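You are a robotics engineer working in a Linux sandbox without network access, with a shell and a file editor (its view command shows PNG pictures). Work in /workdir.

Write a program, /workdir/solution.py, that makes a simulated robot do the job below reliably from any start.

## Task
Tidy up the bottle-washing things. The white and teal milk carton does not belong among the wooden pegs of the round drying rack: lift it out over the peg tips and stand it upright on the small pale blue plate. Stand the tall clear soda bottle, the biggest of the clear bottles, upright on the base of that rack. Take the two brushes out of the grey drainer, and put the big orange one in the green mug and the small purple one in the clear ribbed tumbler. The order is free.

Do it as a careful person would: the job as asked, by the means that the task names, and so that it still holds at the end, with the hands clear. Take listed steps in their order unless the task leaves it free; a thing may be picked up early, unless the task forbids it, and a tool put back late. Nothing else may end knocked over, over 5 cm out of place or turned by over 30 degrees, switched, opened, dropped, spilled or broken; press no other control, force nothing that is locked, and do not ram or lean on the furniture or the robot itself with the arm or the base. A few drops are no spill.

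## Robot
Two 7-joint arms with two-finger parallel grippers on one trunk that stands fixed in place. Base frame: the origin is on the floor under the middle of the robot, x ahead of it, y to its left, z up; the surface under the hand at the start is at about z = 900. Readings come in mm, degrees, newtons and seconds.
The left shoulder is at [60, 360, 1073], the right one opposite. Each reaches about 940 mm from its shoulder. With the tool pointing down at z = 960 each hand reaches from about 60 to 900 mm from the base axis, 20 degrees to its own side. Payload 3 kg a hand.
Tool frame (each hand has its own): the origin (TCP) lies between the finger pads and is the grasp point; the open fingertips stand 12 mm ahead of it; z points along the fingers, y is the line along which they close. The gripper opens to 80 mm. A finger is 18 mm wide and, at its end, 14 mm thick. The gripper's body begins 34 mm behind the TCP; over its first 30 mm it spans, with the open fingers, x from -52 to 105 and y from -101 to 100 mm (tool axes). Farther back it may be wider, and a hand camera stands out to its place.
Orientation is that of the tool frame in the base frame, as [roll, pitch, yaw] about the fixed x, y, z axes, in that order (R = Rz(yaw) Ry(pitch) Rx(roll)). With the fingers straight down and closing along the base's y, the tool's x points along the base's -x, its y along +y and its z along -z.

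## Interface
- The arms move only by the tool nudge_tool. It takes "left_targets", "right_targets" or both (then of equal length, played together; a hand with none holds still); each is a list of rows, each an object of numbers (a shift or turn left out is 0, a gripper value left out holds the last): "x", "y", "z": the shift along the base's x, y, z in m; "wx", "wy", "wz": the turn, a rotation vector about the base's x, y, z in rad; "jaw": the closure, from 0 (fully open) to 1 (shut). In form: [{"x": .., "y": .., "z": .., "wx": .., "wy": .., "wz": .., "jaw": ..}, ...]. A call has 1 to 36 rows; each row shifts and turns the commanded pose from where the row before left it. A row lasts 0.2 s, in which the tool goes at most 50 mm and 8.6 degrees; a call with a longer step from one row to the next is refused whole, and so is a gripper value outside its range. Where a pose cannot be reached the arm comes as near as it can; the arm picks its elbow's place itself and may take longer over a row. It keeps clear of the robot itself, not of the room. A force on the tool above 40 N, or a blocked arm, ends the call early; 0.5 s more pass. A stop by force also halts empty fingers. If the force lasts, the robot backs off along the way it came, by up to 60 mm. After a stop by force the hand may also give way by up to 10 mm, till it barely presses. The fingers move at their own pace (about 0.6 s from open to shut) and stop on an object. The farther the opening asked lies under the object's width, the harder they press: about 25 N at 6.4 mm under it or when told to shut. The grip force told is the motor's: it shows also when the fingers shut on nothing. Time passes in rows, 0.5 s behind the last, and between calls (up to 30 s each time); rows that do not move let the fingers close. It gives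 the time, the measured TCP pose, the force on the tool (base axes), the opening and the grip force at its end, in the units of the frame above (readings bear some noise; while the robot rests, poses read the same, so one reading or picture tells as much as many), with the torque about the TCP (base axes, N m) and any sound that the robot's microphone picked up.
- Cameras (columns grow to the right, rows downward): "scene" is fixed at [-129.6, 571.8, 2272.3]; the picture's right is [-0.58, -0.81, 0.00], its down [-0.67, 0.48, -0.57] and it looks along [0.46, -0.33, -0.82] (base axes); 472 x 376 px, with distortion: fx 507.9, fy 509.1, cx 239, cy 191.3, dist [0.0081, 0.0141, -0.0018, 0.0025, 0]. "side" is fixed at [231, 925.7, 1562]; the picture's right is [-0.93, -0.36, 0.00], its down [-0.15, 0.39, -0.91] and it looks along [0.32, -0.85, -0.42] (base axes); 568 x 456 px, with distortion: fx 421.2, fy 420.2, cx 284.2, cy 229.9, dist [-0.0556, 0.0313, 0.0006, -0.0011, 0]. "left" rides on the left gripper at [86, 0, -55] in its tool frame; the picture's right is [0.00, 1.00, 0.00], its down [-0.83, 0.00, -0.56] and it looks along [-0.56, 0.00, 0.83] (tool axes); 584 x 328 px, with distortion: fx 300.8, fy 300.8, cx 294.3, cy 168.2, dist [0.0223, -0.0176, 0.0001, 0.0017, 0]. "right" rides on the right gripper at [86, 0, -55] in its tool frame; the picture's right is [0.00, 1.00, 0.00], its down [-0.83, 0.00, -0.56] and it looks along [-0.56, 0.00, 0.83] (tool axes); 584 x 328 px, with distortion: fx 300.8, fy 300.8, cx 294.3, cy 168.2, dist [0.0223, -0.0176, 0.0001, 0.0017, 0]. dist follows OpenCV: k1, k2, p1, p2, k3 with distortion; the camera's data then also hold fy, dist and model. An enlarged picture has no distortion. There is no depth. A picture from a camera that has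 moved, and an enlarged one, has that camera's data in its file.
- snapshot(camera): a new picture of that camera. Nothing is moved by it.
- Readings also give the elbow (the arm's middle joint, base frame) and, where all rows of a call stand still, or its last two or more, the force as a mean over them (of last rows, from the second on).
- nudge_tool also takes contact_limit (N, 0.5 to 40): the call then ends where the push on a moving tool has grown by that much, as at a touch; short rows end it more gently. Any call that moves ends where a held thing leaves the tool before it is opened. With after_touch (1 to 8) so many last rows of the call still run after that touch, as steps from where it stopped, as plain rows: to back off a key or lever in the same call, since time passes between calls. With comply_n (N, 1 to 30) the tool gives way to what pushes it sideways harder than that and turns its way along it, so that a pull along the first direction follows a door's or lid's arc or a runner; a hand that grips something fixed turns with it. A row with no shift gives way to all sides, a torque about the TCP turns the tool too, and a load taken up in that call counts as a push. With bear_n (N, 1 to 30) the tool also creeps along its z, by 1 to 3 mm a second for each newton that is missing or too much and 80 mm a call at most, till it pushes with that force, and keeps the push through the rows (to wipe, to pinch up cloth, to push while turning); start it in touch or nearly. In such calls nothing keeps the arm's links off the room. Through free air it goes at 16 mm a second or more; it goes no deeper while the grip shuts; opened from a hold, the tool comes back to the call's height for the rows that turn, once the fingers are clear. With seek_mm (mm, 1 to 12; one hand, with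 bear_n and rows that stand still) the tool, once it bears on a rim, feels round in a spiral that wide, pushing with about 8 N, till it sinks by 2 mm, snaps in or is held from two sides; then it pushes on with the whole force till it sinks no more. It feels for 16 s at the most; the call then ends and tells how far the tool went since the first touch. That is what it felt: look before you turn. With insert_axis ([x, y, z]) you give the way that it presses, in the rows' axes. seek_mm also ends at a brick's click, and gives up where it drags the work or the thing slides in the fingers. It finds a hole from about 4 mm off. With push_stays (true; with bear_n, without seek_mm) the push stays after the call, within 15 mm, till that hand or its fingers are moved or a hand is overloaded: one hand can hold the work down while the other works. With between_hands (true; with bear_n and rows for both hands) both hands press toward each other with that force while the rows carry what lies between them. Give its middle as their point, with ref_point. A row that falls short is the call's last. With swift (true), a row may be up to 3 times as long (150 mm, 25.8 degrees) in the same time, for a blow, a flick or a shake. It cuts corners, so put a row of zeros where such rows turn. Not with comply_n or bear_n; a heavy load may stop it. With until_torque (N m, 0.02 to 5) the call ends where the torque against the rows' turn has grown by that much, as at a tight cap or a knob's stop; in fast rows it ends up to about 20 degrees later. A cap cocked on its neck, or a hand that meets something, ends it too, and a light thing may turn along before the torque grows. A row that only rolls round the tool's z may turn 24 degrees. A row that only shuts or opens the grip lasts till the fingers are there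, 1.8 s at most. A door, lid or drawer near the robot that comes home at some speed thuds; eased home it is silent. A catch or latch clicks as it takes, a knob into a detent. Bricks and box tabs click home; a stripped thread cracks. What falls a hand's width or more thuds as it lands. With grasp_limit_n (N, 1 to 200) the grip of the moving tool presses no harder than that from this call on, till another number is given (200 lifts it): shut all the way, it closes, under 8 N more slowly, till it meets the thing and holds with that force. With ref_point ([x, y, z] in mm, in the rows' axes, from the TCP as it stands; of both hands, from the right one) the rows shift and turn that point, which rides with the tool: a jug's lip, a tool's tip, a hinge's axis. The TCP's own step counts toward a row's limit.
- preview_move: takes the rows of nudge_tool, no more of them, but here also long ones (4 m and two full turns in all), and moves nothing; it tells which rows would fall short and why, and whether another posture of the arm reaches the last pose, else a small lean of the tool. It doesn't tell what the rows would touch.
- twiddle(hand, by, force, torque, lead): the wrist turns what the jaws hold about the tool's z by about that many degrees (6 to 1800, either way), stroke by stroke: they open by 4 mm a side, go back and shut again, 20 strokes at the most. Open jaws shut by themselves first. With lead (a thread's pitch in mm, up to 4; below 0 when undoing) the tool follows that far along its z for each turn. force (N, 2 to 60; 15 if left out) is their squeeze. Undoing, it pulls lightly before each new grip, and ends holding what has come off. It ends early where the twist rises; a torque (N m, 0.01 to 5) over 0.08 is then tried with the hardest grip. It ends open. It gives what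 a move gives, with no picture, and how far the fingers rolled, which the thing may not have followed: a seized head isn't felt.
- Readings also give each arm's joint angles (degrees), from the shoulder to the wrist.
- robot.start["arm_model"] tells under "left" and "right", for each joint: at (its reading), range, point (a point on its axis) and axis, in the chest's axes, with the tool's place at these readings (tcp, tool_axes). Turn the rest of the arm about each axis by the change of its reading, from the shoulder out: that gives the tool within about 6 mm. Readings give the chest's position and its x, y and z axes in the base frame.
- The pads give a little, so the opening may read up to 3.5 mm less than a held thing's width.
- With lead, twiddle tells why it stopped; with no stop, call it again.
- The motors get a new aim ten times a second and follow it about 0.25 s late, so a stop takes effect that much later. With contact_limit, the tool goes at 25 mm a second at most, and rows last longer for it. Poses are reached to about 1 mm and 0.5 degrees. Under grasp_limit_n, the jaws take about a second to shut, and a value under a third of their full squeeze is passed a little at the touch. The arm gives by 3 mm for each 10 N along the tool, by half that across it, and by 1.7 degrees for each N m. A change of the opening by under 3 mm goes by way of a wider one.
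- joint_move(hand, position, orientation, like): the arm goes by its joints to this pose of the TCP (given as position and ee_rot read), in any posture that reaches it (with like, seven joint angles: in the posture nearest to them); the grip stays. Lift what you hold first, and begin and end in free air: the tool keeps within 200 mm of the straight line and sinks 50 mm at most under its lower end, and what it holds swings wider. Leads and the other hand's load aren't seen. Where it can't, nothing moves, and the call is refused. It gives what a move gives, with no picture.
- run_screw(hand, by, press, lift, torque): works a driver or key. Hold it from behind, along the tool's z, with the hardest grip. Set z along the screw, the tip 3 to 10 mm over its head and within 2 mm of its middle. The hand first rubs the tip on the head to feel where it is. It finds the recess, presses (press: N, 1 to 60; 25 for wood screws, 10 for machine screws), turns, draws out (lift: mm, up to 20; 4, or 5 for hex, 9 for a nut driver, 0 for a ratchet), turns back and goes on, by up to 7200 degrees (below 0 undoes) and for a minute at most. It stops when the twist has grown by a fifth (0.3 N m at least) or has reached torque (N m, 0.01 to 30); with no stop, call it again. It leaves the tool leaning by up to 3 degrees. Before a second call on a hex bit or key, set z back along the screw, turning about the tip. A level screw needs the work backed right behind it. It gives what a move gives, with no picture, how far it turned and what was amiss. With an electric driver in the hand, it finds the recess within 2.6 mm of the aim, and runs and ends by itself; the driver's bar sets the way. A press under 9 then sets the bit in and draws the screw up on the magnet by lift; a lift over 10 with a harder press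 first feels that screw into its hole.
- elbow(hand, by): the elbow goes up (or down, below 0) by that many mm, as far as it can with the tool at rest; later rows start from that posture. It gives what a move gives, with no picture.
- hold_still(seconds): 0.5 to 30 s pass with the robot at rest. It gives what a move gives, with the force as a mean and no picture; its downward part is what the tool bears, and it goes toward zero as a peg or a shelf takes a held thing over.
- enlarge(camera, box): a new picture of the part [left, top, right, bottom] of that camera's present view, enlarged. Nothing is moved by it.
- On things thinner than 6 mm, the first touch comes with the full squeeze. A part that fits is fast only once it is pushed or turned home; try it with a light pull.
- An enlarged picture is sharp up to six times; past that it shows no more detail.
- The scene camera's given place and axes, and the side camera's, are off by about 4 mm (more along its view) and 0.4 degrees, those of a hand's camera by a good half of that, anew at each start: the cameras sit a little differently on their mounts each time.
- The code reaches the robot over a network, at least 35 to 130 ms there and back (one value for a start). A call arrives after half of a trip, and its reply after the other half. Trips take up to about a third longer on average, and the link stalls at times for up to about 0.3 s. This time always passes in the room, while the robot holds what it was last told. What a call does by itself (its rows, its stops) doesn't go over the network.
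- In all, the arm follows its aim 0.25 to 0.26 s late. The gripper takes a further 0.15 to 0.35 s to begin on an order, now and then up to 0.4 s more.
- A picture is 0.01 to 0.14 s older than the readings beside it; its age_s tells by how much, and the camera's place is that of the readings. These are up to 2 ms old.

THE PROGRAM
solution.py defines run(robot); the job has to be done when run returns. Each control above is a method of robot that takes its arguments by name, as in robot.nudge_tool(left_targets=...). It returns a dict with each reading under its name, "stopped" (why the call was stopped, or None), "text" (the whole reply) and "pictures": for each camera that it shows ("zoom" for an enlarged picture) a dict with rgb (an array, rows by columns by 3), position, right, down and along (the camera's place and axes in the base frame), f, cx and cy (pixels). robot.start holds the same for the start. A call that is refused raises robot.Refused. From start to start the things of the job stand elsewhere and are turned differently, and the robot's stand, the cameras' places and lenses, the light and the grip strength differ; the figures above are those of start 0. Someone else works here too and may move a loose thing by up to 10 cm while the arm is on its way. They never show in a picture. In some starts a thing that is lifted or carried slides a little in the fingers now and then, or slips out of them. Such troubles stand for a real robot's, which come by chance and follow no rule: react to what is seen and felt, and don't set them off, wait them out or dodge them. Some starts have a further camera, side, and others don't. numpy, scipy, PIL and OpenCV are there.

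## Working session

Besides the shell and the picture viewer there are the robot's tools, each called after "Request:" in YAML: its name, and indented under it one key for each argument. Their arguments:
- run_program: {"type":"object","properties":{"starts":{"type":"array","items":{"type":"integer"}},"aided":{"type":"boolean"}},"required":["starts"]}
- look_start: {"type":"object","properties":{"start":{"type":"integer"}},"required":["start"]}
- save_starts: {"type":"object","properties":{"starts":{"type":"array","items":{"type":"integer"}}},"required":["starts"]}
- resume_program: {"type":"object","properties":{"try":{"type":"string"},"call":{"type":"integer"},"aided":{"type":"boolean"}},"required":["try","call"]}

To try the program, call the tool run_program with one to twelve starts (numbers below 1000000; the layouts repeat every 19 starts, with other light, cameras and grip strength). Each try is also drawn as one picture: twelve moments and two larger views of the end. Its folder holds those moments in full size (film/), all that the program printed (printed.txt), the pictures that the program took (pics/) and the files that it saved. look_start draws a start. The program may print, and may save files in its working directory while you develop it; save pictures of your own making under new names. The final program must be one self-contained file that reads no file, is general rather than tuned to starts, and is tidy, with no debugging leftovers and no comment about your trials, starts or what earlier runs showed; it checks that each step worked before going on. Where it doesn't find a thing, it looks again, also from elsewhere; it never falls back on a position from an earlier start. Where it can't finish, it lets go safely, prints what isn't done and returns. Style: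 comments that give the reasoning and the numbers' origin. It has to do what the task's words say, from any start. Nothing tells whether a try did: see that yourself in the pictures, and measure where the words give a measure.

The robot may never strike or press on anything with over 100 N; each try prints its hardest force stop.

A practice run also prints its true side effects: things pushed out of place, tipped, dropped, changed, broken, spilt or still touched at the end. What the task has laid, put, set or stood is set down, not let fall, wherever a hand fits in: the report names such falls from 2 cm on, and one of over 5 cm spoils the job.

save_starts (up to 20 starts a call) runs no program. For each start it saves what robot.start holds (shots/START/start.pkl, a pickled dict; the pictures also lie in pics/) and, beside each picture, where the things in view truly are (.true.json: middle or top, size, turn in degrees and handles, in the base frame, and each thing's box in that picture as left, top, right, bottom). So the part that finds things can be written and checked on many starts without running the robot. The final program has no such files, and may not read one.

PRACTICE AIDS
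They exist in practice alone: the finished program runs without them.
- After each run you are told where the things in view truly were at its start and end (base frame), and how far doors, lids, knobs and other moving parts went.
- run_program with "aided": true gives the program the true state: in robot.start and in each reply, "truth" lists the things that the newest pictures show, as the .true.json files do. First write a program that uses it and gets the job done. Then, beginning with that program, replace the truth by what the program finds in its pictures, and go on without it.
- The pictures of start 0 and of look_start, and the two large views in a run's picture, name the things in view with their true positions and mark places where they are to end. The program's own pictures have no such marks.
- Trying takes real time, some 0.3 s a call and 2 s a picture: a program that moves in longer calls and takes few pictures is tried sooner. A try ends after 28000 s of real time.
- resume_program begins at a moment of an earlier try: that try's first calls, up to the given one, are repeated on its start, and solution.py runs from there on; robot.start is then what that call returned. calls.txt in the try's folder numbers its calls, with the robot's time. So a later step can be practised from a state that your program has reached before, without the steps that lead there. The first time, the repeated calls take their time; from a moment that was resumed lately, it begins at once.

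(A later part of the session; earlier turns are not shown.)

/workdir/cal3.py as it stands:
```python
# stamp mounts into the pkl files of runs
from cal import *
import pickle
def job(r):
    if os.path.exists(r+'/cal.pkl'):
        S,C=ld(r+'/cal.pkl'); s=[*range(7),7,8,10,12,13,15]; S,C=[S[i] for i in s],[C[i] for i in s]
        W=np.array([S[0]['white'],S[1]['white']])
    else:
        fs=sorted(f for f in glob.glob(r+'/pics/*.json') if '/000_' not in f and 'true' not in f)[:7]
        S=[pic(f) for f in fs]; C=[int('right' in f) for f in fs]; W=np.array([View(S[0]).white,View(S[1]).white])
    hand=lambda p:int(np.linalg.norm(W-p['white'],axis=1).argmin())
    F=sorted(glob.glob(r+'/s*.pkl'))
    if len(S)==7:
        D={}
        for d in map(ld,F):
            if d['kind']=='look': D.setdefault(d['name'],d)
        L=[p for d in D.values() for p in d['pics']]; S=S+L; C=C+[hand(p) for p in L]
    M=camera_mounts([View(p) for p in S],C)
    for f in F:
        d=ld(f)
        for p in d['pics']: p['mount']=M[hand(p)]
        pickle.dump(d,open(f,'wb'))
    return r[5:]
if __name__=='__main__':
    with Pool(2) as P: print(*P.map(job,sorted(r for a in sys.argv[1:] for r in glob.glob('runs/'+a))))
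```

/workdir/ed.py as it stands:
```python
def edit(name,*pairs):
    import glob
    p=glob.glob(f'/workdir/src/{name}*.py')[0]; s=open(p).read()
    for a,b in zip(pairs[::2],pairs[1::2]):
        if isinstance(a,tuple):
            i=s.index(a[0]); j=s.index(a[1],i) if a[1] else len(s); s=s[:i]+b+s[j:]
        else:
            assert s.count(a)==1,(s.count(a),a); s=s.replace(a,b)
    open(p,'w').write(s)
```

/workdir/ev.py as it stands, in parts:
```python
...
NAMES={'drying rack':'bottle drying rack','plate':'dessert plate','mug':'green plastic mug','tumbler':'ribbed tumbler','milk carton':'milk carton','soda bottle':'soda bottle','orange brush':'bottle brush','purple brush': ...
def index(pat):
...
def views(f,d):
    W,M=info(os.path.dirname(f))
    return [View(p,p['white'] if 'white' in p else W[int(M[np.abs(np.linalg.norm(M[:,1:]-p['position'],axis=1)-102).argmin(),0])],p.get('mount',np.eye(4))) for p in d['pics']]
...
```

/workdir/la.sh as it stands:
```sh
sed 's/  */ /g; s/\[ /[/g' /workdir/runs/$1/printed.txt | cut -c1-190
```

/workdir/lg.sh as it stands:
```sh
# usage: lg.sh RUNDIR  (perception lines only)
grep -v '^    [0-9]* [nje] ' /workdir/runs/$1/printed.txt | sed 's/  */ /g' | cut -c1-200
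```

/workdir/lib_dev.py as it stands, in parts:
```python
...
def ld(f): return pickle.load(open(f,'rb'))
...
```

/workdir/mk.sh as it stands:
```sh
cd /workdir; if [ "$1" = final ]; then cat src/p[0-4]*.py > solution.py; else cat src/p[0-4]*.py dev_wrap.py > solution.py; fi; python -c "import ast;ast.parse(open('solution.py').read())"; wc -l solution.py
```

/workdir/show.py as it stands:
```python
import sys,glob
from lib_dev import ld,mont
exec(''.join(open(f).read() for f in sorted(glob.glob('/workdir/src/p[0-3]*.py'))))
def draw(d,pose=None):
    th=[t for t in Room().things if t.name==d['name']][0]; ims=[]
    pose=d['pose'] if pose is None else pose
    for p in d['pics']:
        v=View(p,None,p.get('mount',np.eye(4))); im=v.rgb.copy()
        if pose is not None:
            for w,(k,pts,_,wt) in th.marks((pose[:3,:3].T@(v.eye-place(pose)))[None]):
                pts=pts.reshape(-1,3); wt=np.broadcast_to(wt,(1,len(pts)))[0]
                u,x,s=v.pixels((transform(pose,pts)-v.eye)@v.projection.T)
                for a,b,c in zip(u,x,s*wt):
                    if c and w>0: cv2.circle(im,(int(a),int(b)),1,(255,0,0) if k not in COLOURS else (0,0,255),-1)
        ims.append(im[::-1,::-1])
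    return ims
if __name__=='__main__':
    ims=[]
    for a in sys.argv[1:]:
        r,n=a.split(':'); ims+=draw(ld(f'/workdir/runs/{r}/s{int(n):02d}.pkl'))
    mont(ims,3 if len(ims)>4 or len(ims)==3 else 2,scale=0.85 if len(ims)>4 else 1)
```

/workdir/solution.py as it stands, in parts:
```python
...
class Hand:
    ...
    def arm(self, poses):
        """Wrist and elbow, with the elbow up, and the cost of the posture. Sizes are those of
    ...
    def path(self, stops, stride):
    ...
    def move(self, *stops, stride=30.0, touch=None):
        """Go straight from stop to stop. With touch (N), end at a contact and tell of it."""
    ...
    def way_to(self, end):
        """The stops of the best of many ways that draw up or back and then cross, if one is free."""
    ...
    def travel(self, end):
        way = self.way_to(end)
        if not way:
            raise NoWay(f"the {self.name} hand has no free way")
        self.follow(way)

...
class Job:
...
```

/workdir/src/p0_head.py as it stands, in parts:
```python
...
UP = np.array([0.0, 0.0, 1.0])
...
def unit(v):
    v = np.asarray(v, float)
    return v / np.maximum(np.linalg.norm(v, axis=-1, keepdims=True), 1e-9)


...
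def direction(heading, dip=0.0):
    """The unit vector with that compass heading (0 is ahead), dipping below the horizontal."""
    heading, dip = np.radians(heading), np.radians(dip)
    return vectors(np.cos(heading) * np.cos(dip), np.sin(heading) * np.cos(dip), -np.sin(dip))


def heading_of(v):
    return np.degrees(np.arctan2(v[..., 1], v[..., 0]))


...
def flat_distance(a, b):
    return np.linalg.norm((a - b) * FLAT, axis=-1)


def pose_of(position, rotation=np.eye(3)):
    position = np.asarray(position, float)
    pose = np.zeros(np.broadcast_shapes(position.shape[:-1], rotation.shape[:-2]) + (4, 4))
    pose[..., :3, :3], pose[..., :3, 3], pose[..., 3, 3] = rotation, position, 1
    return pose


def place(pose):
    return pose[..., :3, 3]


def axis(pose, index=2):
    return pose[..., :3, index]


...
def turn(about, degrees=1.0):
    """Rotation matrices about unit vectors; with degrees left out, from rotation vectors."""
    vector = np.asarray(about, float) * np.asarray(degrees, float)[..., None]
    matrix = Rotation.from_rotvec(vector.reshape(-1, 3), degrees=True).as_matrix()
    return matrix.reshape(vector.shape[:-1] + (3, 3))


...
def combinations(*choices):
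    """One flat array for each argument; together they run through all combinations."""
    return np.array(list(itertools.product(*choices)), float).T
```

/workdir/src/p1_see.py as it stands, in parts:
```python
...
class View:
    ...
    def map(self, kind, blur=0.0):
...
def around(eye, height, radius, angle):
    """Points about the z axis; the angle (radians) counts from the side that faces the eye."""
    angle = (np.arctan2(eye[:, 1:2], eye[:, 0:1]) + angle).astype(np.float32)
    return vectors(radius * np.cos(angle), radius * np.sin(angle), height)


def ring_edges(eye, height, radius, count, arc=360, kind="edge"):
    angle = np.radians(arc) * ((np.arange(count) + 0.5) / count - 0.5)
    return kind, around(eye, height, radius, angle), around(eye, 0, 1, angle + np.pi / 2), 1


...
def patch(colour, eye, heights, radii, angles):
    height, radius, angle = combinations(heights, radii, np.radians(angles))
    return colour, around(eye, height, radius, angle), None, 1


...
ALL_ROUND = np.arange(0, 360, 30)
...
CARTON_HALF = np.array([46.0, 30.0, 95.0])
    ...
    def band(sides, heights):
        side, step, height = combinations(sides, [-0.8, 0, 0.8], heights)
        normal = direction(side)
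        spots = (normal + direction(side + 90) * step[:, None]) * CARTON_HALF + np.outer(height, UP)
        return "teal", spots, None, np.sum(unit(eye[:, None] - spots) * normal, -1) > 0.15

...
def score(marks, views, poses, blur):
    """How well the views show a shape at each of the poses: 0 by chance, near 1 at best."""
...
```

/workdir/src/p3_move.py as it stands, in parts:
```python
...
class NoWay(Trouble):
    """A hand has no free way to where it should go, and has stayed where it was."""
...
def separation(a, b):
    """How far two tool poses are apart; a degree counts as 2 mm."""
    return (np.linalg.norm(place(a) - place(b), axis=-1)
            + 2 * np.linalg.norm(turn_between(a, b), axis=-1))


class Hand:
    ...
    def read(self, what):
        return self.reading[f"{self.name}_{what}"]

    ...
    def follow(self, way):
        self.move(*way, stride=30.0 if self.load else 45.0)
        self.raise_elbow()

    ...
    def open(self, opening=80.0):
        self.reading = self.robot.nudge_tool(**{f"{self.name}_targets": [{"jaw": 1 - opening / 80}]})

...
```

```bash
cd /workdir && cat > e8.py <<'E'
from ev import *
np.set_printoptions(suppress=True,precision=2,linewidth=170)
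def data(name,pat='02[47]*'):
    out=[]
    for p,k,l in index(pat):
        if k=='look' and name in l:
            d=ld(p); t=d['truth'][NAMES[d['name']]]
            if t['tilt']<0.5: out.append((views(p,d),pose_of([*t['centre'][:2],t['foot_top_z'][0]],turn(UP,t['yaw'])),d))
    return out
if __name__=='__main__':
    D=[x for x in data('plate') if flat_distance(np.array(x[2]['truth']['milk carton']['centre']),place(x[1]))>100]
    print(len(D),D[0][2]['truth']['dessert plate'])
    R=np.arange(82,93,1.0); print('  ',R)
    for h in range(12,24,2): print(h,np.array([np.mean([score(lambda e:[(1,ring_edges(e,h,r,40))],V,P[None],1.2)[0] for V,P,d in D]) for r in R]))
E
python e8.py; T=3 python ev.py '02[47]*' look:carton look:plate
```

```text
11 {'name': 'dessert plate', 'centre': [411.0, 121.0, 909.0], 'size': [176.0, 176.0, 19.0], 'yaw': -109.0, 'tilt': 0, 'foot_top_z': [900.0, 919.0]}
   [82. 83. 84. 85. 86. 87. 88. 89. 90. 91. 92.]
12 [0.13 0.16 0.21 0.29 0.39 0.45 0.5  0.56 0.63 0.67 0.68]
14 [0.13 0.16 0.2  0.29 0.44 0.58 0.62 0.59 0.59 0.62 0.65]
16 [0.14 0.2  0.26 0.35 0.48 0.61 0.65 0.6  0.53 0.55 0.61]
18 [0.18 0.26 0.36 0.44 0.5  0.55 0.56 0.54 0.52 0.56 0.63]
20 [0.25 0.33 0.4  0.45 0.47 0.46 0.46 0.5  0.56 0.61 0.64]
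22 [0.3  0.34 0.37 0.4  0.42 0.43 0.46 0.5  0.56 0.59 0.59]
look:carton 19 q min/med 0.65 0.70 worst view 0.36 bias [-0.8 -1.  -0.2] err med/90/max [1.3 3.9 4.1] ang -1.1 2.4
    024_start310:30 q0.73/0.69 [ 0 -3 -2]; 024_start310:44 q0.73/0.71 [ 0 -3 -2]; 027_start310:12 q0.69/0.65 [-3 -2  0]; 027_start5:12 q0.68/0.64 [-2 -2  0];
look:plate 23 q min/med 0.51 0.66 worst view 0.39 bias [-1.1 -0.6  0.5] err med/90/max [2.5 5.  6.6] ang 0.0 0.0
    024_start302:24 q0.51/0.47 [-2 -5  0]; 024_start302:37 q0.54/0.43 [-4  4  0]; 024_start304:24 q0.66/0.64 [0 4 0]; 024_start310:21 q0.78/0.78 [ 4 -1  0]; 024_start310:25 q0.79/0.78 [3 0 0]; 027_start306:10 q0.74/0.67 [-4  1  0];
```

```bash
cd /workdir && t() { echo "$1" > /tmp/x.py; X=/tmp/x.py T=99 python ev.py '02[47]*' look:$2; }
t 'def plate_marks(eye): return [(0.5, ring_edges(eye, 16, 87.5, 40)),(0.5, patch("pale blue", eye, [15], [62, 80], ALL_ROUND)),(-0.4, patch("pale blue", eye, [19], [97], ALL_ROUND))]' plate
t 'def plate_marks(eye): return [(0.5, ring_edges(eye, 16, 87.5, 40)),(0.5, patch("pale blue", eye, [16], [66, 83], ALL_ROUND)),(-0.4, patch("pale blue", eye, [16], [94], ALL_ROUND))]' plate
t 'def plate_marks(eye): return [(0.55, ring_edges(eye, 16, 88, 40)),(-0.2, ring_edges(eye, 16, 82, 40)),(0.5, patch("pale blue", eye, [16], [66, 83], ALL_ROUND)),(-0.4, patch("pale blue", eye, [16], [94], ALL_ROUND))]' plate
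t 'def plate_marks(eye): return [(0.6, ring_edges(eye, 16, 87.5, 40)),(-0.35, ring_edges(eye, 16, 83, 40)),(0.5, patch("pale blue", eye, [16], [66, 82], ALL_ROUND)),(-0.4, patch("pale blue", eye, [16], [96], ALL_ROUND))]' plate
python show.py 027_start310:12 024_start310:30
```

```text
look:plate 23 q min/med 0.56 0.69 worst view 0.52 bias [-0.7  0.1  0.5] err med/90/max [1.2 2.1 5. ] ang 0.0 0.0
look:plate 23 q min/med 0.56 0.67 worst view 0.54 bias [-0.5  0.2  0.5] err med/90/max [1.1 2.  5. ] ang 0.0 0.0
look:plate 23 q min/med 0.57 0.67 worst view 0.55 bias [-0.4  0.2  0.5] err med/90/max [1.  1.9 5. ] ang 0.0 0.0
look:plate 23 q min/med 0.57 0.67 worst view 0.57 bias [-0.6 -0.1  0.5] err med/90/max [0.9 1.8 3.1] ang 0.0 0.0
```

View /workdir/v/m.png

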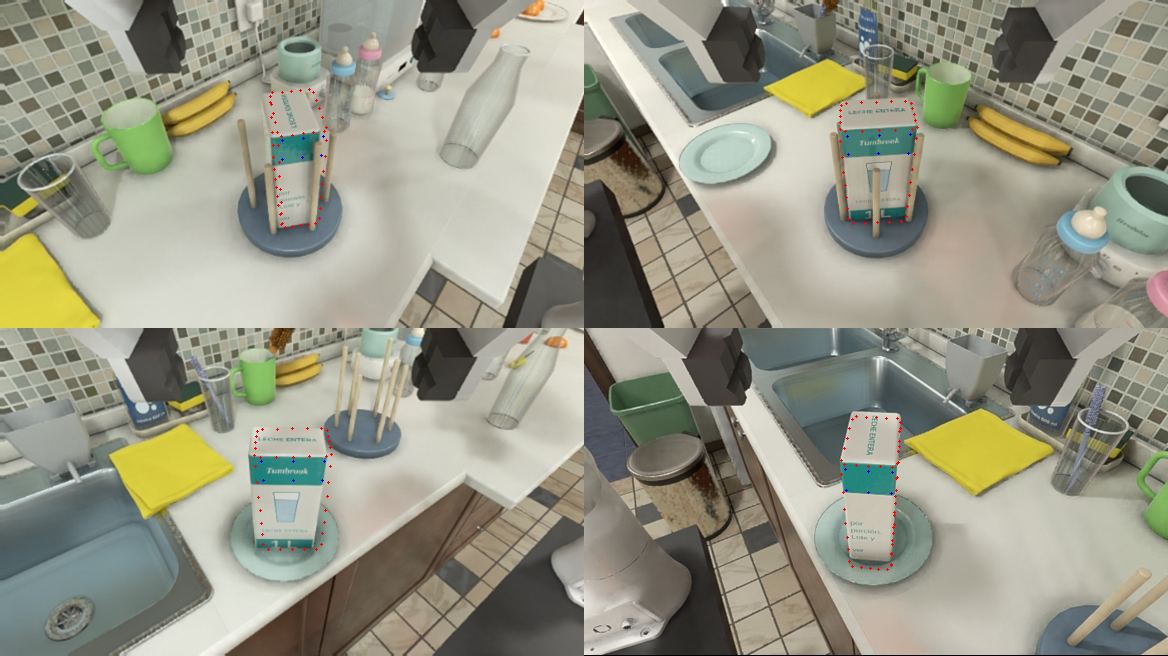

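```bash
cd /workdir && python - <<'E'
from e8 import *
D=data('milk carton')
def bandedge(h,sides):
    def f(eye):
        side, step = combinations(sides, np.linspace(-.8,.8,7))
        normal = direction(side)
        spots = (normal + direction(side + 90) * step[:, None]) * CARTON_HALF + h*UP
        return [(1,("edge", spots, direction(side+90), np.sum(unit(eye[:, None] - spots) * normal, -1) > 0.15))]
    return f
H=np.r_[-2:24:2,142:156:1.5,180:195:1.5]
for sides in ([0],[180],[270]): print(sides,' '.join('%g:%.2f'%(h,np.mean([score(bandedge(h,sides),V,P[None],1.2)[0] for V,P,d in D])) for h in H))
print([int((heading_of(axis(d['pose'],0))-heading_of(axis(P,0))+90)%360-90) for V,P,d in D])
E
```

```text
[0] -2:0.00 0:0.00 2:0.00 4:0.00 6:0.00 8:0.00 10:0.00 12:0.00 14:0.00 16:0.00 18:0.00 20:0.00 22:0.00 142:0.00 143.5:0.00 145:0.00 146.5:0.00 148:0.00 149.5:0.00 151:0.00 152.5:0.00 154:0.00 155.5:0.00 180:0.00 181.5:0.00 183:0.00 184.5:0.00 186:0.00 187.5:0.00 189:0.00 190.5:0.00 192:0.00 193.5:0.00
[180] -2:0.39 0:0.47 2:0.58 4:0.64 6:0.58 8:0.45 10:0.33 12:0.27 14:0.27 16:0.29 18:0.28 20:0.25 22:0.21 142:0.56 143.5:0.65 145:0.57 146.5:0.37 148:0.15 149.5:-0.02 151:-0.13 152.5:-0.19 154:-0.22 155.5:-0.22 180:-0.05 181.5:0.02 183:0.18 184.5:0.44 186:0.72 187.5:0.83 189:0.70 190.5:0.50 192:0.40 193.5:0.38
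[270] -2:0.31 0:0.31 2:0.31 4:0.29 6:0.23 8:0.15 10:0.07 12:0.02 14:0.00 16:0.01 18:0.04 20:0.11 22:0.21 142:0.60 143.5:0.56 145:0.40 146.5:0.22 148:0.07 149.5:-0.03 151:-0.09 152.5:-0.11 154:-0.10 155.5:-0.06 180:0.05 181.5:0.11 183:0.23 184.5:0.42 186:0.59 187.5:0.60 189:0.46 190.5:0.32 192:0.26 193.5:0.25
[-2, 88, -2, 0, 0, 0, 0, 0, 0, -9, -10, -9, -2, -2, -3, -2, -3]
```

```bash
cd /workdir && python - <<'E'
from ed import edit
edit('p1', "teal band (148 to 188 mm up)", "teal band (143 to 187 mm up)",
('''    def band(sides, heights):''', '''def big_head_marks'''),
'''    def band(heights, sides=(0, 180, 270), kind="teal"):
        side, step, height = combinations(sides, [-0.8, 0, 0.8], heights)
        normal, level = direction(side), direction(side + 90)
        spots = (normal + level * step[:, None]) * CARTON_HALF + np.outer(height, UP)
        return kind, spots, level, np.sum(unit(eye[:, None] - spots) * normal, -1) > 0.15

    across = around(eye, 0, 1, np.radians([90, -90] * 3))
    beside = np.sign(across) * CARTON_HALF + 5 * across + np.outer([152, 166, 180] * 2, UP)
    return [(0.45, ("edge", np.array(points), np.array(tangents), np.array(shows).T)),
            (0.2, band([143, 187], kind="edge")), (0.35, band([148, 182])), (-0.3, band([110, 137])),
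            (-0.3, band([165], sides=[90])), (-0.3, ("teal", beside, None, 1))]


''',
('''def plate_marks(eye):''', '''def mug_marks'''),
'''def plate_marks(eye):
    return [(0.6, ring_edges(eye, 16, 87.5, 40)), (-0.35, ring_edges(eye, 16, 83, 40)),
            (0.5, patch("pale blue", eye, [16], [66, 82], ALL_ROUND)),
            (-0.4, patch("pale blue", eye, [16], [96], ALL_ROUND))]


''')
E
T=3 python ev.py '02[47]*' look:carton; python cal3.py '021*' '022*' >/dev/null;  T=5 python ev.py '02[1247]*' look:carton look:plate hold:carton hold:bottle;  T=14 python ev.py '02[1247]*' hold:orange hold:purple look:orange look:purple
```

```text
look:carton 19 q min/med 0.69 0.71 worst view 0.22 bias [ 0.1 -0.4 -0.2] err med/90/max [1.3 2.9 4.6] ang -0.6 2.0
    024_start310:30 q0.76/0.74 [ 0 -4 -2]; 024_start310:44 q0.76/0.75 [ 0 -3 -2];
look:carton 67 q min/med 0.57 0.76 worst view 0.00 bias [ 0.7  0.4 -0.1] err med/90/max [1.8 4.  5.8] ang -0.2 2.0
    021_start204:26 q0.74/0.00 [4 3 0]; 021_start204:38 q0.74/0.00 [4 3 0];
look:plate 87 q min/med 0.52 0.64 worst view 0.00 bias [0.7 0.3 0.3] err med/90/max [ 2.2  5.8 14. ] ang 0.0 0.0
    021_start202:24 q0.64/0.00 [-1  8  0]; 021_start203:24 q0.61/0.00 [ 2 -5  0]; 021_start204:25 q0.63/0.00 [5 5 0]; 021_start206:36 q0.59/0.00 [4 3 0]; 021_start207:21 q0.84/0.00 [2 4 0]; 021_start207:24 q0.62/0.00 [0 8 0]; 021_start207:25 q0.62/0.00 [6 1 0]; 021_start207:37 q0.61/0.00 [5 0 0];
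hold:carton 20 q min/med 0.42 0.62 worst view 0.00 bias [-0.3 -0.1  1.3] err med/90/max [2.3 3.3 5.5] ang 0.2 0.9
    021_start209:31 q0.52/0.00 [-1  2  4];
hold:bottle 14 q min/med 0.40 0.47 worst view 0.00 bias [0.7 0.2 0.1] err med/90/max [2.2 3.6 4.4] ang 0.5 1.5
hold:orange 14 q min/med 0.08 0.42 worst view 0.00 bias [ 0.3 -0.7  0.8] err med/90/max [2.1 4.5 8.3] ang 0.5 2.8
hold:purple 20 q min/med 0.20 0.55 worst view -0.07 bias [1.2 0.4 0.3] err med/90/max [3.2 6.1 6.2] ang 0.5 1.6
look:orange 47 q min/med 0.58 0.61 worst view 0.00 bias [ 1.6 -0.2  0.4] err med/90/max [ 4.3 10.8 19.5] ang 0.2 6.2
    021_start204:34 q0.60/0.00 [-3 17 -7]; 024_start304:10 q0.60/0.60 [14 -2 -2]; 024_start309:10 q0.62/0.61 [14 -1  0];
look:purple 47 q min/med 0.72 0.77 worst view 0.00 bias [-1.1  1.   1.6] err med/90/max [ 4.5  7.9 21.4] ang 1.3 9.0
    021_start201:17 q0.72/0.00 [-19   7   0]; 021_start209:16 q0.75/0.00 [-17  -3   3];
```

```bash
cd /workdir && cat > e9.py <<'E'
from ev import *
if __name__=='__main__':
    I=index(sys.argv[1]); kind,name=sys.argv[2].split(':')
    with Pool(2) as P: R=P.map(one,[p for p,k,l in I if k==kind and name in l])
    print(*[f"{r[0][14:-4].replace('/s',':')} q{r[1]:.2f} {np.int32(r[2])};" for r in sorted(R,key=lambda r:r[1])[:int(sys.argv[3])]])
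E
python e9.py '02[14]*' hold:orange 7; python e9.py '02[14]*' hold:purple 4
```

```text
021_start209:11 q0.08 [0 0 0]; 021_start203:11 q0.38 [-4  1 -2]; 024_start304:11 q0.39 [0 0 2]; 021_start208:11 q0.40 [ 2 -7 -1]; 024_start309:11 q0.41 [0 0 1]; 024_start310:11 q0.41 [ 0 -1  2]; 021_start206:11 q0.41 [2 0 1];
021_start206:19 q0.20 [0 0 0]; 021_start206:17 q0.37 [ 3  0 -1]; 021_start206:52 q0.39 [ 4  0 -2]; 021_start206:31 q0.40 [6 0 0];
```

```bash
cd /workdir && sh lg.sh 021_start209 | sed -n 9,16p | cut -c1-140; python show.py 021_start209:11 024_start304:11
```

```text
 look 9 mug 0.66 at [797 -6 959] tilt 0 0.4s 
 look 10 orange brush 0.58 at [ 800 427 1012] tilt 37 2.4s 
 confirm orange brush 0.53 at [ 800 427 1012] tilt 37 -> at [ 798 424 1012] tilt 37
 56 SHORT right hand would fall short: row 6, 7 (row 6: the arm would meet the other arm; short by 25.0 mm and 4.0 degrees; no clear posture
 57 SHORT right hand would fall short: row 7 (row 7: the arm would meet the other arm; short by 31.0 mm and 6.0 degrees; no clear posture re
 58 SHORT right hand would fall short: row 6, 7 (row 6: the arm would meet the other arm; short by 14.0 mm and 2.0 degrees; no clear posture
 59 SHORT right hand would fall short: row 7 (row 7: the arm would meet the other arm; short by 36.0 mm and 7.0 degrees; no clear posture re
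 hold 11 orange brush 0.28 before at [ 772 -19 1152] tilt 24 after at [ 772 -19 1152] tilt 24 foot shift [0 0 0]
```

View /workdir/v/m.png

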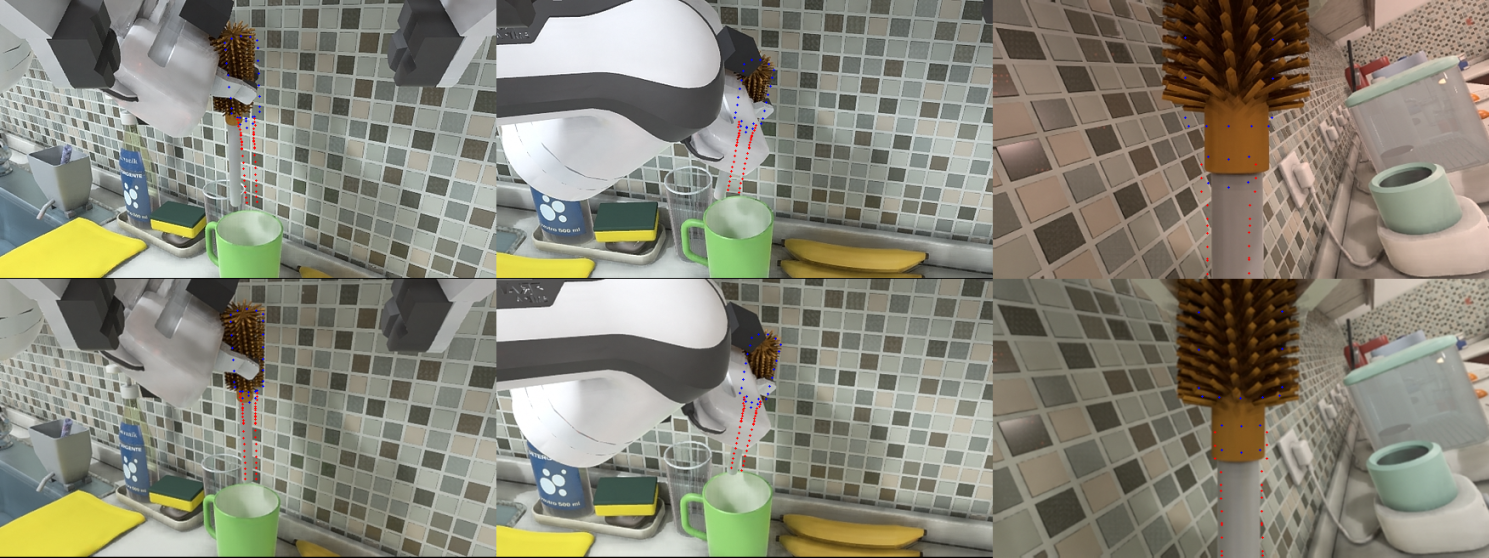

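```bash
cd /workdir && python - <<'E'
from ed import edit
edit('p3', '''        if quality >= thing.least_score:
            self.hold, thing.pose''', '''        if quality >= 0.6 * thing.least_score:  # the hand hides much of it
            self.hold, thing.pose''')
E
sh mk.sh
```

```text
1652 solution.py
```

Request:
run_program:
  starts: [309]
  aided: true

```text
start 309: the program ran to its end; ended at 574 s after 375 calls; force stops 0; side effects: none; picture: runs/028_start309/film.png
truly, at the start (base frame, mm): milk carton middle [500.0, -200.0, 1017.0], turned -37.0 degrees; dessert plate middle [413.0, 119.0, 909.0], turned -111.0 degrees; soda bottle middle [424.0, -562.0, 1012.0], turned -42.0 degrees; bottle drying rack middle [500.0, -200.0, 1000.0], turned -90.0 degrees; bottle brush middle [784.0, 325.0, 1020.0], turned -90.0 degrees; green plastic mug middle [792.0, -87.0, 959.0], turned 90.0 degrees; teat brush middle [764.0, 340.0, 990.0], turned -90.0 degrees; ribbed tumbler middle [696.0, 43.0, 968.0], turned 29.0 degrees; dish soap bottle pump middle [817.0, 178.0, 1164.0], slid to -0.0 (shut 0.0, open 14.0)
truly, at the end (base frame, mm): milk carton middle [413.0, 117.0, 1000.0], turned 49.0 degrees; dessert plate middle [413.0, 117.0, 909.0], turned -105.0 degrees; soda bottle middle [500.0, -199.0, 1034.0], turned 9.0 degrees; bottle drying rack middle [500.0, -200.0, 1000.0], turned -90.0 degrees; bottle brush middle [764.0, -120.0, 1014.0], turned -103.0 degrees; green plastic mug middle [792.0, -87.0, 959.0], turned 90.0 degrees; teat brush middle [701.0, 54.0, 987.0], turned -78.0 degrees; ribbed tumbler middle [696.0, 43.0, 968.0], turned 29.0 degrees; blue baby bottle teat middle [580.0, -445.0, 1061.0], turned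 -90.0 degrees; pink baby bottle teat middle [575.0, -535.0, 1061.0], turned -90.0 degrees
truly, parts that move: dish soap bottle pump slides from 0 (shut) to 14 (open) mm: -0 at the start, -0 to -0 on the way, -0 at the end; kitchen tap spout turns from 0 (shut) to 75 (open) degrees: 0 at the start, 0 to 0 on the way, 0 at the end; bottle warmer dial turns from 0 (shut) to 110 (open) degrees: 0 at the start, 0 to 0 on the way, 0 at the end; steam steriliser lid turns from 0 (shut) to 88 (open) degrees: -0 at the start, -0 to -0 on the way, -0 at the end; kitchen tap lever turns from 0 (shut) to 28 (open) degrees: -0 at the start, -0 to -0 on the way, -0 at the end; steam steriliser start button slides from 0 (shut) to 3 (open) mm: -0 at the start, -0 to -0 on the way, -0 at the end
```

```bash
cd /workdir && sh la.sh 028_start309 | grep -B1 ' e [lr] ' | grep -v '^--' | sed 's/ F \[[^]]*\] w [0-9.]*//' | cut -c1-80 | head -44; sh lg.sh 028_start309 | grep 'confirm\|hold' | cut -c1-130
```

```text
 12 n r t14 [271 -455 1374] p84 h4 q [15 -46 -15 108 -13 122 -6] 
 13 e r t15 [271 -455 1374] p83 h4 q [3 -44 -11 109 -10 120 -13] 
 76 n r t131 [409 -516 1387] p59 h47 q [23 -42 -35 107 1 91 -55] 
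 77 e r t132 [409 -515 1387] p59 h47 q [-17 -30 -15 106 22 96 -74] 
 81 n r t136 [414 -121 1393] p69 h0 q [-32 -43 38 102 24 91 8] 
 82 e r t138 [413 -121 1393] p69 h0 q [18 -28 14 103 -4 86 31] 
 93 n l t161 [351 429 1372] p89 h0 q [-127 49 151 105 -24 117 20] 
 94 e l t162 [351 429 1372] p89 h0 q [-150 42 158 107 -15 112 7] 
 100 n r t170 [434 -499 1257] p59 h47 q [33 -54 -43 129 -11 74 -49] 
 101 e r t172 [434 -499 1258] p59 h47 q [-15 -34 -14 128 22 77 -78] 
 104 n l t175 [500 31 1281] p58 h-35 q [-92 26 138 117 -27 53 19] 
 105 e l t176 [501 32 1281] p58 h-35 q [-103 23 146 118 -20 51 14] 
 117 n l t190 [511 301 1271] p68 h0 q [-112 44 140 123 -38 76 36] 
 118 e l t192 [511 301 1271] p68 h0 q [-143 33 159 125 -18 66 21] 
 124 n l t199 [348 429 1372] p89 h0 q [-132 48 153 106 -22 116 17] 
 125 e l t201 [348 429 1372] p89 h0 q [-160 40 163 107 -11 111 2] 
 139 n r t232 [467 -116 1269] p59 h36 q [-7 -37 28 130 30 55 -27] 
 140 e r t233 [467 -116 1269] p59 h36 q [18 -32 9 131 12 50 -13] 
 144 n r t236 [356 -21 1384] p69 h11 q [9 -29 29 101 4 85 27] 
 145 e r t237 [356 -21 1384] p69 h12 q [21 -26 22 102 -1 84 31] 
 156 n l t260 [352 432 1371] p89 h0 q [-132 48 152 106 -22 116 18] 
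 157 e l t261 [351 430 1372] p89 h0 q [-159 40 162 107 -11 110 2] 
 166 n l t272 [476 161 1279] p69 h-23 q [-101 40 143 122 -31 73 25] 
 167 e l t273 [476 161 1279] p69 h-23 q [-128 31 160 123 -14 66 12] 
 173 n l t280 [226 257 1307] p89 h-36 q [-99 65 163 128 -16 114 29] 
 174 e l t281 [225 256 1307] p89 h-36 q [-99 65 163 128 -16 114 29] 
 180 n l t288 [372 13 1253] p69 h-60 q [-79 40 140 125 -28 67 10] 
 181 e l t289 [372 13 1253] p69 h-60 q [-101 32 154 126 -12 62 -1] 
 187 n l t298 [350 434 1374] p89 h0 q [-122 51 150 104 -26 120 23] 
 188 e l t299 [350 433 1374] p89 h0 q [-154 41 160 106 -14 112 5] 
 206 n l t341 [434 325 1242] p79 h-95 q [-106 56 135 123 -27 95 -57] 
 207 e l t342 [434 324 1242] p79 h-96 q [-146 36 155 125 -3 87 -82] 
 211 n l t347 [116 120 1327] p78 h0 q [-53 55 163 121 -25 115 107] 
 212 e l t348 [116 120 1327] p78 h0 q [-53 55 163 121 -25 115 107] 
 215 e l t350 [116 120 1327] p78 h0 q [-53 55 163 121 -25 115 107] 
 217 n l t353 [350 431 1373] p89 h0 q [-68 76 157 97 -45 149 64] 
 218 e l t356 [350 430 1373] p89 h0 q [-160 39 163 106 -11 111 2] 
 232 n l t384 [225 255 1306] p89 h-36 q [-99 65 163 128 -16 114 30] 
 233 e l t385 [225 255 1306] p89 h-36 q [-99 65 163 128 -16 114 30] 
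 239 n l t391 [243 240 1279] p78 h-36 q [-99 72 163 137 -23 103 30] 
 240 e l t392 [243 240 1279] p78 h-36 q [-99 72 163 137 -23 103 30] 
 246 n l t399 [388 130 1303] p69 h-71 q [-76 60 140 122 -34 86 -2] 
 247 e l t400 [388 130 1303] p69 h-71 q [-115 41 156 124 -5 75 -27] 
 253 n l t407 [260 -53 1320] p59 h-72 q [-75 40 151 124 -23 62 9] 
 confirm orange brush 0.65 err [14 -1 -2] tilt 37/38 -> err [14 -1 -2] tilt 37/38
 hold 11 orange brush 0.41 before err [ 8 -7 -1] tilt 24/22 after err [ 3 1 -1] tilt 23/22 foot shift [ 9 1 -16]
 confirm purple brush 0.77 err [-7 1 4] tilt 40/40 -> err [-5 1 4] tilt 40/40
 hold 17 purple brush 0.60 before err [-5 2 2] tilt 12/11 after err [1 1 1] tilt 12/11 foot shift [-9 0 7]
 confirm milk carton 0.81 err [1 1 0] tilt 0/0 -> err [0 0 0] tilt 0/0
 hold 23 milk carton 0.68 before err [0 1 1] tilt 0/0 after err [0 1 0] tilt 1/0 foot shift [0 0 0]
 confirm soda bottle 0.62 err [0 0 0] tilt 0/0 -> err [ 1 -1 0] tilt 0/0
 hold 29 soda bottle 0.50 before err [1 3 0] tilt 0/0 after err [ 2 1 -3] tilt 1/0 foot shift [ 1 -1 1]
```

```bash
cd /workdir && sh la.sh 028_start309 | grep ' [ne] l ' | sed 's/ F \[[^]]*\] w [0-9.]*//' | cut -c1-80 | awk '$1>=72 && $1<=157'
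```

```text
 72 n l t117 [787 276 1212] p44 h-44 q [20 10 -15 101 16 23 -64] 
 74 n l t127 [739 -133 1223] p25 h-50 q [24 30 12 79 -41 7 11] 
 88 n l t146 [740 -140 1226] p27 h-65 q [4 38 41 77 -29 11 -22] 
 89 n l t152 [739 -136 1093] p27 h-66 q [10 43 29 85 -33 -4 -18] eft hand): the 
 90 n l t154 [739 -136 1093] p27 h-66 q [9 43 30 85 -33 -4 -18] 
 91 n l t156 [691 -84 1131] p27 h-66 q [-2 29 37 103 -33 -8 -16] 
 93 n l t161 [351 429 1372] p89 h0 q [-127 49 151 105 -24 117 20] 
 94 e l t162 [351 429 1372] p89 h0 q [-150 42 158 107 -15 112 7] 
 95 n l t163 [351 430 1372] p89 h0 q [-150 42 158 107 -15 112 7] 
 97 n l t167 [471 38 1258] p69 h-23 q [-95 23 143 116 -24 65 30] 
 104 n l t175 [500 31 1281] p58 h-35 q [-92 26 138 117 -27 53 19] 
 105 e l t176 [501 32 1281] p58 h-35 q [-103 23 146 118 -20 51 14] 
 111 n l t184 [484 43 1240] p79 h0 q [-95 14 140 107 -17 76 47] 
 117 n l t190 [511 301 1271] p68 h0 q [-112 44 140 123 -38 76 36] 
 118 e l t192 [511 301 1271] p68 h0 q [-143 33 159 125 -18 66 21] 
 124 n l t199 [348 429 1372] p89 h0 q [-132 48 153 106 -22 116 17] 
 125 e l t201 [348 429 1372] p89 h0 q [-160 40 163 107 -11 111 2] 
 129 n l t209 [728 294 1099] p52 h-21 q [-119 -13 124 116 -19 24 -19] 
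 131 n l t211 [728 294 1099] p52 h-21 q [-119 -13 124 116 -19 24 -19] 
 132 n l t212 [733 295 1091] p52 h-21 q [-120 -15 125 116 -17 23 -20] 
 133 n l t215 [767 309 1043] p52 h-21 q [-132 -24 133 111 -6 18 -27] 
 134 n l t216 [767 309 1043] p52 h-21 q [-131 -24 133 111 -7 18 -27] 
 135 n l t219 [766 310 1171] p52 h-21 q [-129 -15 131 102 -11 34 -29] 
 137 n l t228 [704 60 1209] p51 h-16 q [-110 -11 131 101 21 33 0] 
 151 n l t245 [704 61 1212] p55 h-17 q [-111 -13 131 97 22 40 0] 
 152 n l t252 [705 61 1060] p55 h-17 q [-118 -21 141 109 38 23 -14] eft hand): t
 153 n l t254 [705 61 1060] p55 h-17 q [-118 -21 141 109 38 23 -14] 
 154 n l t256 [667 85 1125] p55 h-17 q [-106 -7 129 116 22 26 -3] 
 156 n l t260 [352 432 1371] p89 h0 q [-132 48 152 106 -22 116 18] 
 157 e l t261 [351 430 1372] p89 h0 q [-159 40 162 107 -11 110 2] 
```

```bash
cd /workdir && cat src/p[0-4]*.py > solution.py && cat >> solution.py <<'E'

def run(robot):
    def show(t,x): print(t, np.int32(x['left_position']), np.int32(x['left_joint angles']), np.int32(x['left_elbow']), np.int32(h.arm(h.pose)[1]), x.get('stopped'))
    job=Job(robot); h=job.hands[0]; job.room.wall=904; job.room.sink=250
    show('start',h.reading)
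    h.reading=robot.elbow(hand='left',by=200); show('elbow',h.reading)
    way=h.way_to(h.home); P=h.path(way,45)
    for p in P[3::3]:
        h.move(p); show('mv',h.reading); h.reading=robot.elbow(hand='left',by=200); show('  elbow',h.reading)
    h.travel(h.home); show('home',h.reading)
E
```

```text
(no output)
```

Request:
resume_program:
  try: "028_start309"
  call: 91

```text
start 309: the program ran to its end; ended at 174 s after 14 calls; force stops 0; side effects: none; picture: runs/029_start309/film.png
truly, at the start (base frame, mm): milk carton middle [500.0, -200.0, 1017.0], turned -37.0 degrees; dessert plate middle [413.0, 119.0, 909.0], turned -111.0 degrees; soda bottle middle [424.0, -562.0, 1012.0], turned -42.0 degrees; bottle drying rack middle [500.0, -200.0, 1000.0], turned -90.0 degrees; bottle brush middle [784.0, 325.0, 1020.0], turned -90.0 degrees; green plastic mug middle [792.0, -87.0, 959.0], turned 90.0 degrees; teat brush middle [764.0, 340.0, 990.0], turned -90.0 degrees; ribbed tumbler middle [696.0, 43.0, 968.0], turned 29.0 degrees; dish soap bottle pump middle [817.0, 178.0, 1164.0], slid to -0.0 (shut 0.0, open 14.0)
truly, at the end (base frame, mm): milk carton middle [500.0, -200.0, 1017.0], turned -37.0 degrees; dessert plate middle [413.0, 119.0, 909.0], turned -111.0 degrees; soda bottle middle [424.0, -562.0, 1012.0], turned -42.0 degrees; bottle drying rack middle [500.0, -200.0, 1000.0], turned -90.0 degrees; bottle brush middle [764.0, -120.0, 1014.0], turned -103.0 degrees; green plastic mug middle [792.0, -87.0, 959.0], turned 90.0 degrees; teat brush middle [773.0, 356.0, 986.0], turned -96.0 degrees; ribbed tumbler middle [696.0, 43.0, 968.0], turned 29.0 degrees; blue baby bottle teat middle [580.0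, -445.0, 1061.0], turned -90.0 degrees; pink baby bottle teat middle [575.0, -535.0, 1061.0], turned -90.0 degrees
truly, parts that move: dish soap bottle pump slides from 0 (shut) to 14 (open) mm: -0 at the start, -0 to -0 on the way, -0 at the end; kitchen tap spout turns from 0 (shut) to 75 (open) degrees: 0 at the start, 0 to 0 on the way, 0 at the end; bottle warmer dial turns from 0 (shut) to 110 (open) degrees: 0 at the start, 0 to 0 on the way, 0 at the end; steam steriliser lid turns from 0 (shut) to 88 (open) degrees: -0 at the start, -0 to -0 on the way, -0 at the end; kitchen tap lever turns from 0 (shut) to 28 (open) degrees: -0 at the start, -0 to -0 on the way, -0 at the end
start [ 691  -84 1131] [ -2  29  37 103 -33  -8 -16] [ 276  316 1316] [ 231  254 1330] None
elbow [ 691  -85 1131] [  19   24   25   95   74   -1 -112] [ 235  256 1329] [ 232  253 1329] None
mv [ 644  -14 1163] [ 31   6   5 116  47   3 -71] [ 156  291 1379] [ 163  300 1377] None
  elbow [ 644  -14 1163] [ 31   6   5 116  47   3 -71] [ 156  291 1379] [ 163  300 1377] None
mv [ 579   85 1211] [ 26 -14   1 130  10  20 -27] [  59  357 1401] [  61  359 1399] None
  elbow [ 578   85 1211] [ 26 -14   1 130  10  20 -27] [  59  357 1401] [  60  359 1399] None
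mv [ 510  189 1259] [ 18 -30   1 132   4  48 -14] [ -30  387 1385] [ -26  390 1386] None
  elbow [ 510  189 1258] [ 18 -30   1 132   4  48 -14] [ -24  386 1387] [ -26  390 1386] None
mv [ 440  291 1310] [ 11 -39  -1 124   1  77  -8] [ -70  387 1373] [ -75  380 1370] None
  elbow [ 440  291 1309] [ 11 -39  -1 124   1  77  -8] [ -70  387 1373] [ -74  380 1370] None
mv [ 371  396 1356] [  5 -39  -7 113  -3 102  -5] [ -76  382 1369] [ -74  341 1370] None
  elbow [ 371  396 1356] [  5 -39  -7 112  -3 102  -5] [ -76  382 1369] [ -74  341 1370] None
home [ 350  429 1372] [  3 -37  -9 107  -6 109  -5] [ -68  381 1375] [ -61  331 1375] None
```

```bash
cd /workdir && python - <<'E'
from ed import edit
edit('p3', ('''    def follow(self, way):''', '''    def open(self, opening'''),
'''    def travel(self, end):
        way = self.way_to(end)
        if not way:
            raise NoWay(f"the {self.name} hand has no free way")
        self.move(*way, stride=30.0 if self.load else 45.0)

    def go_home(self):
        if separation(self.pose, self.home) > 20:
            self.travel(self.home)
        # The elbow drifts aside as the arm works; at home there is room to put it up again.
        if flat_distance(self.read("elbow"), self.arm(self.pose)[1]) > 90:
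            self.reading = self.robot.elbow(hand=self.name, by=300)

''',
'''                return self.follow(way)''', '''                return self.move(*way, stride=45.0)''',
'''                self.follow(way)
                down = end''', '''                self.move(*way)
                down = end''')
E
sh mk.sh; rm -rf src_v30; cp -r src src_v30
```

```text
1644 solution.py
```

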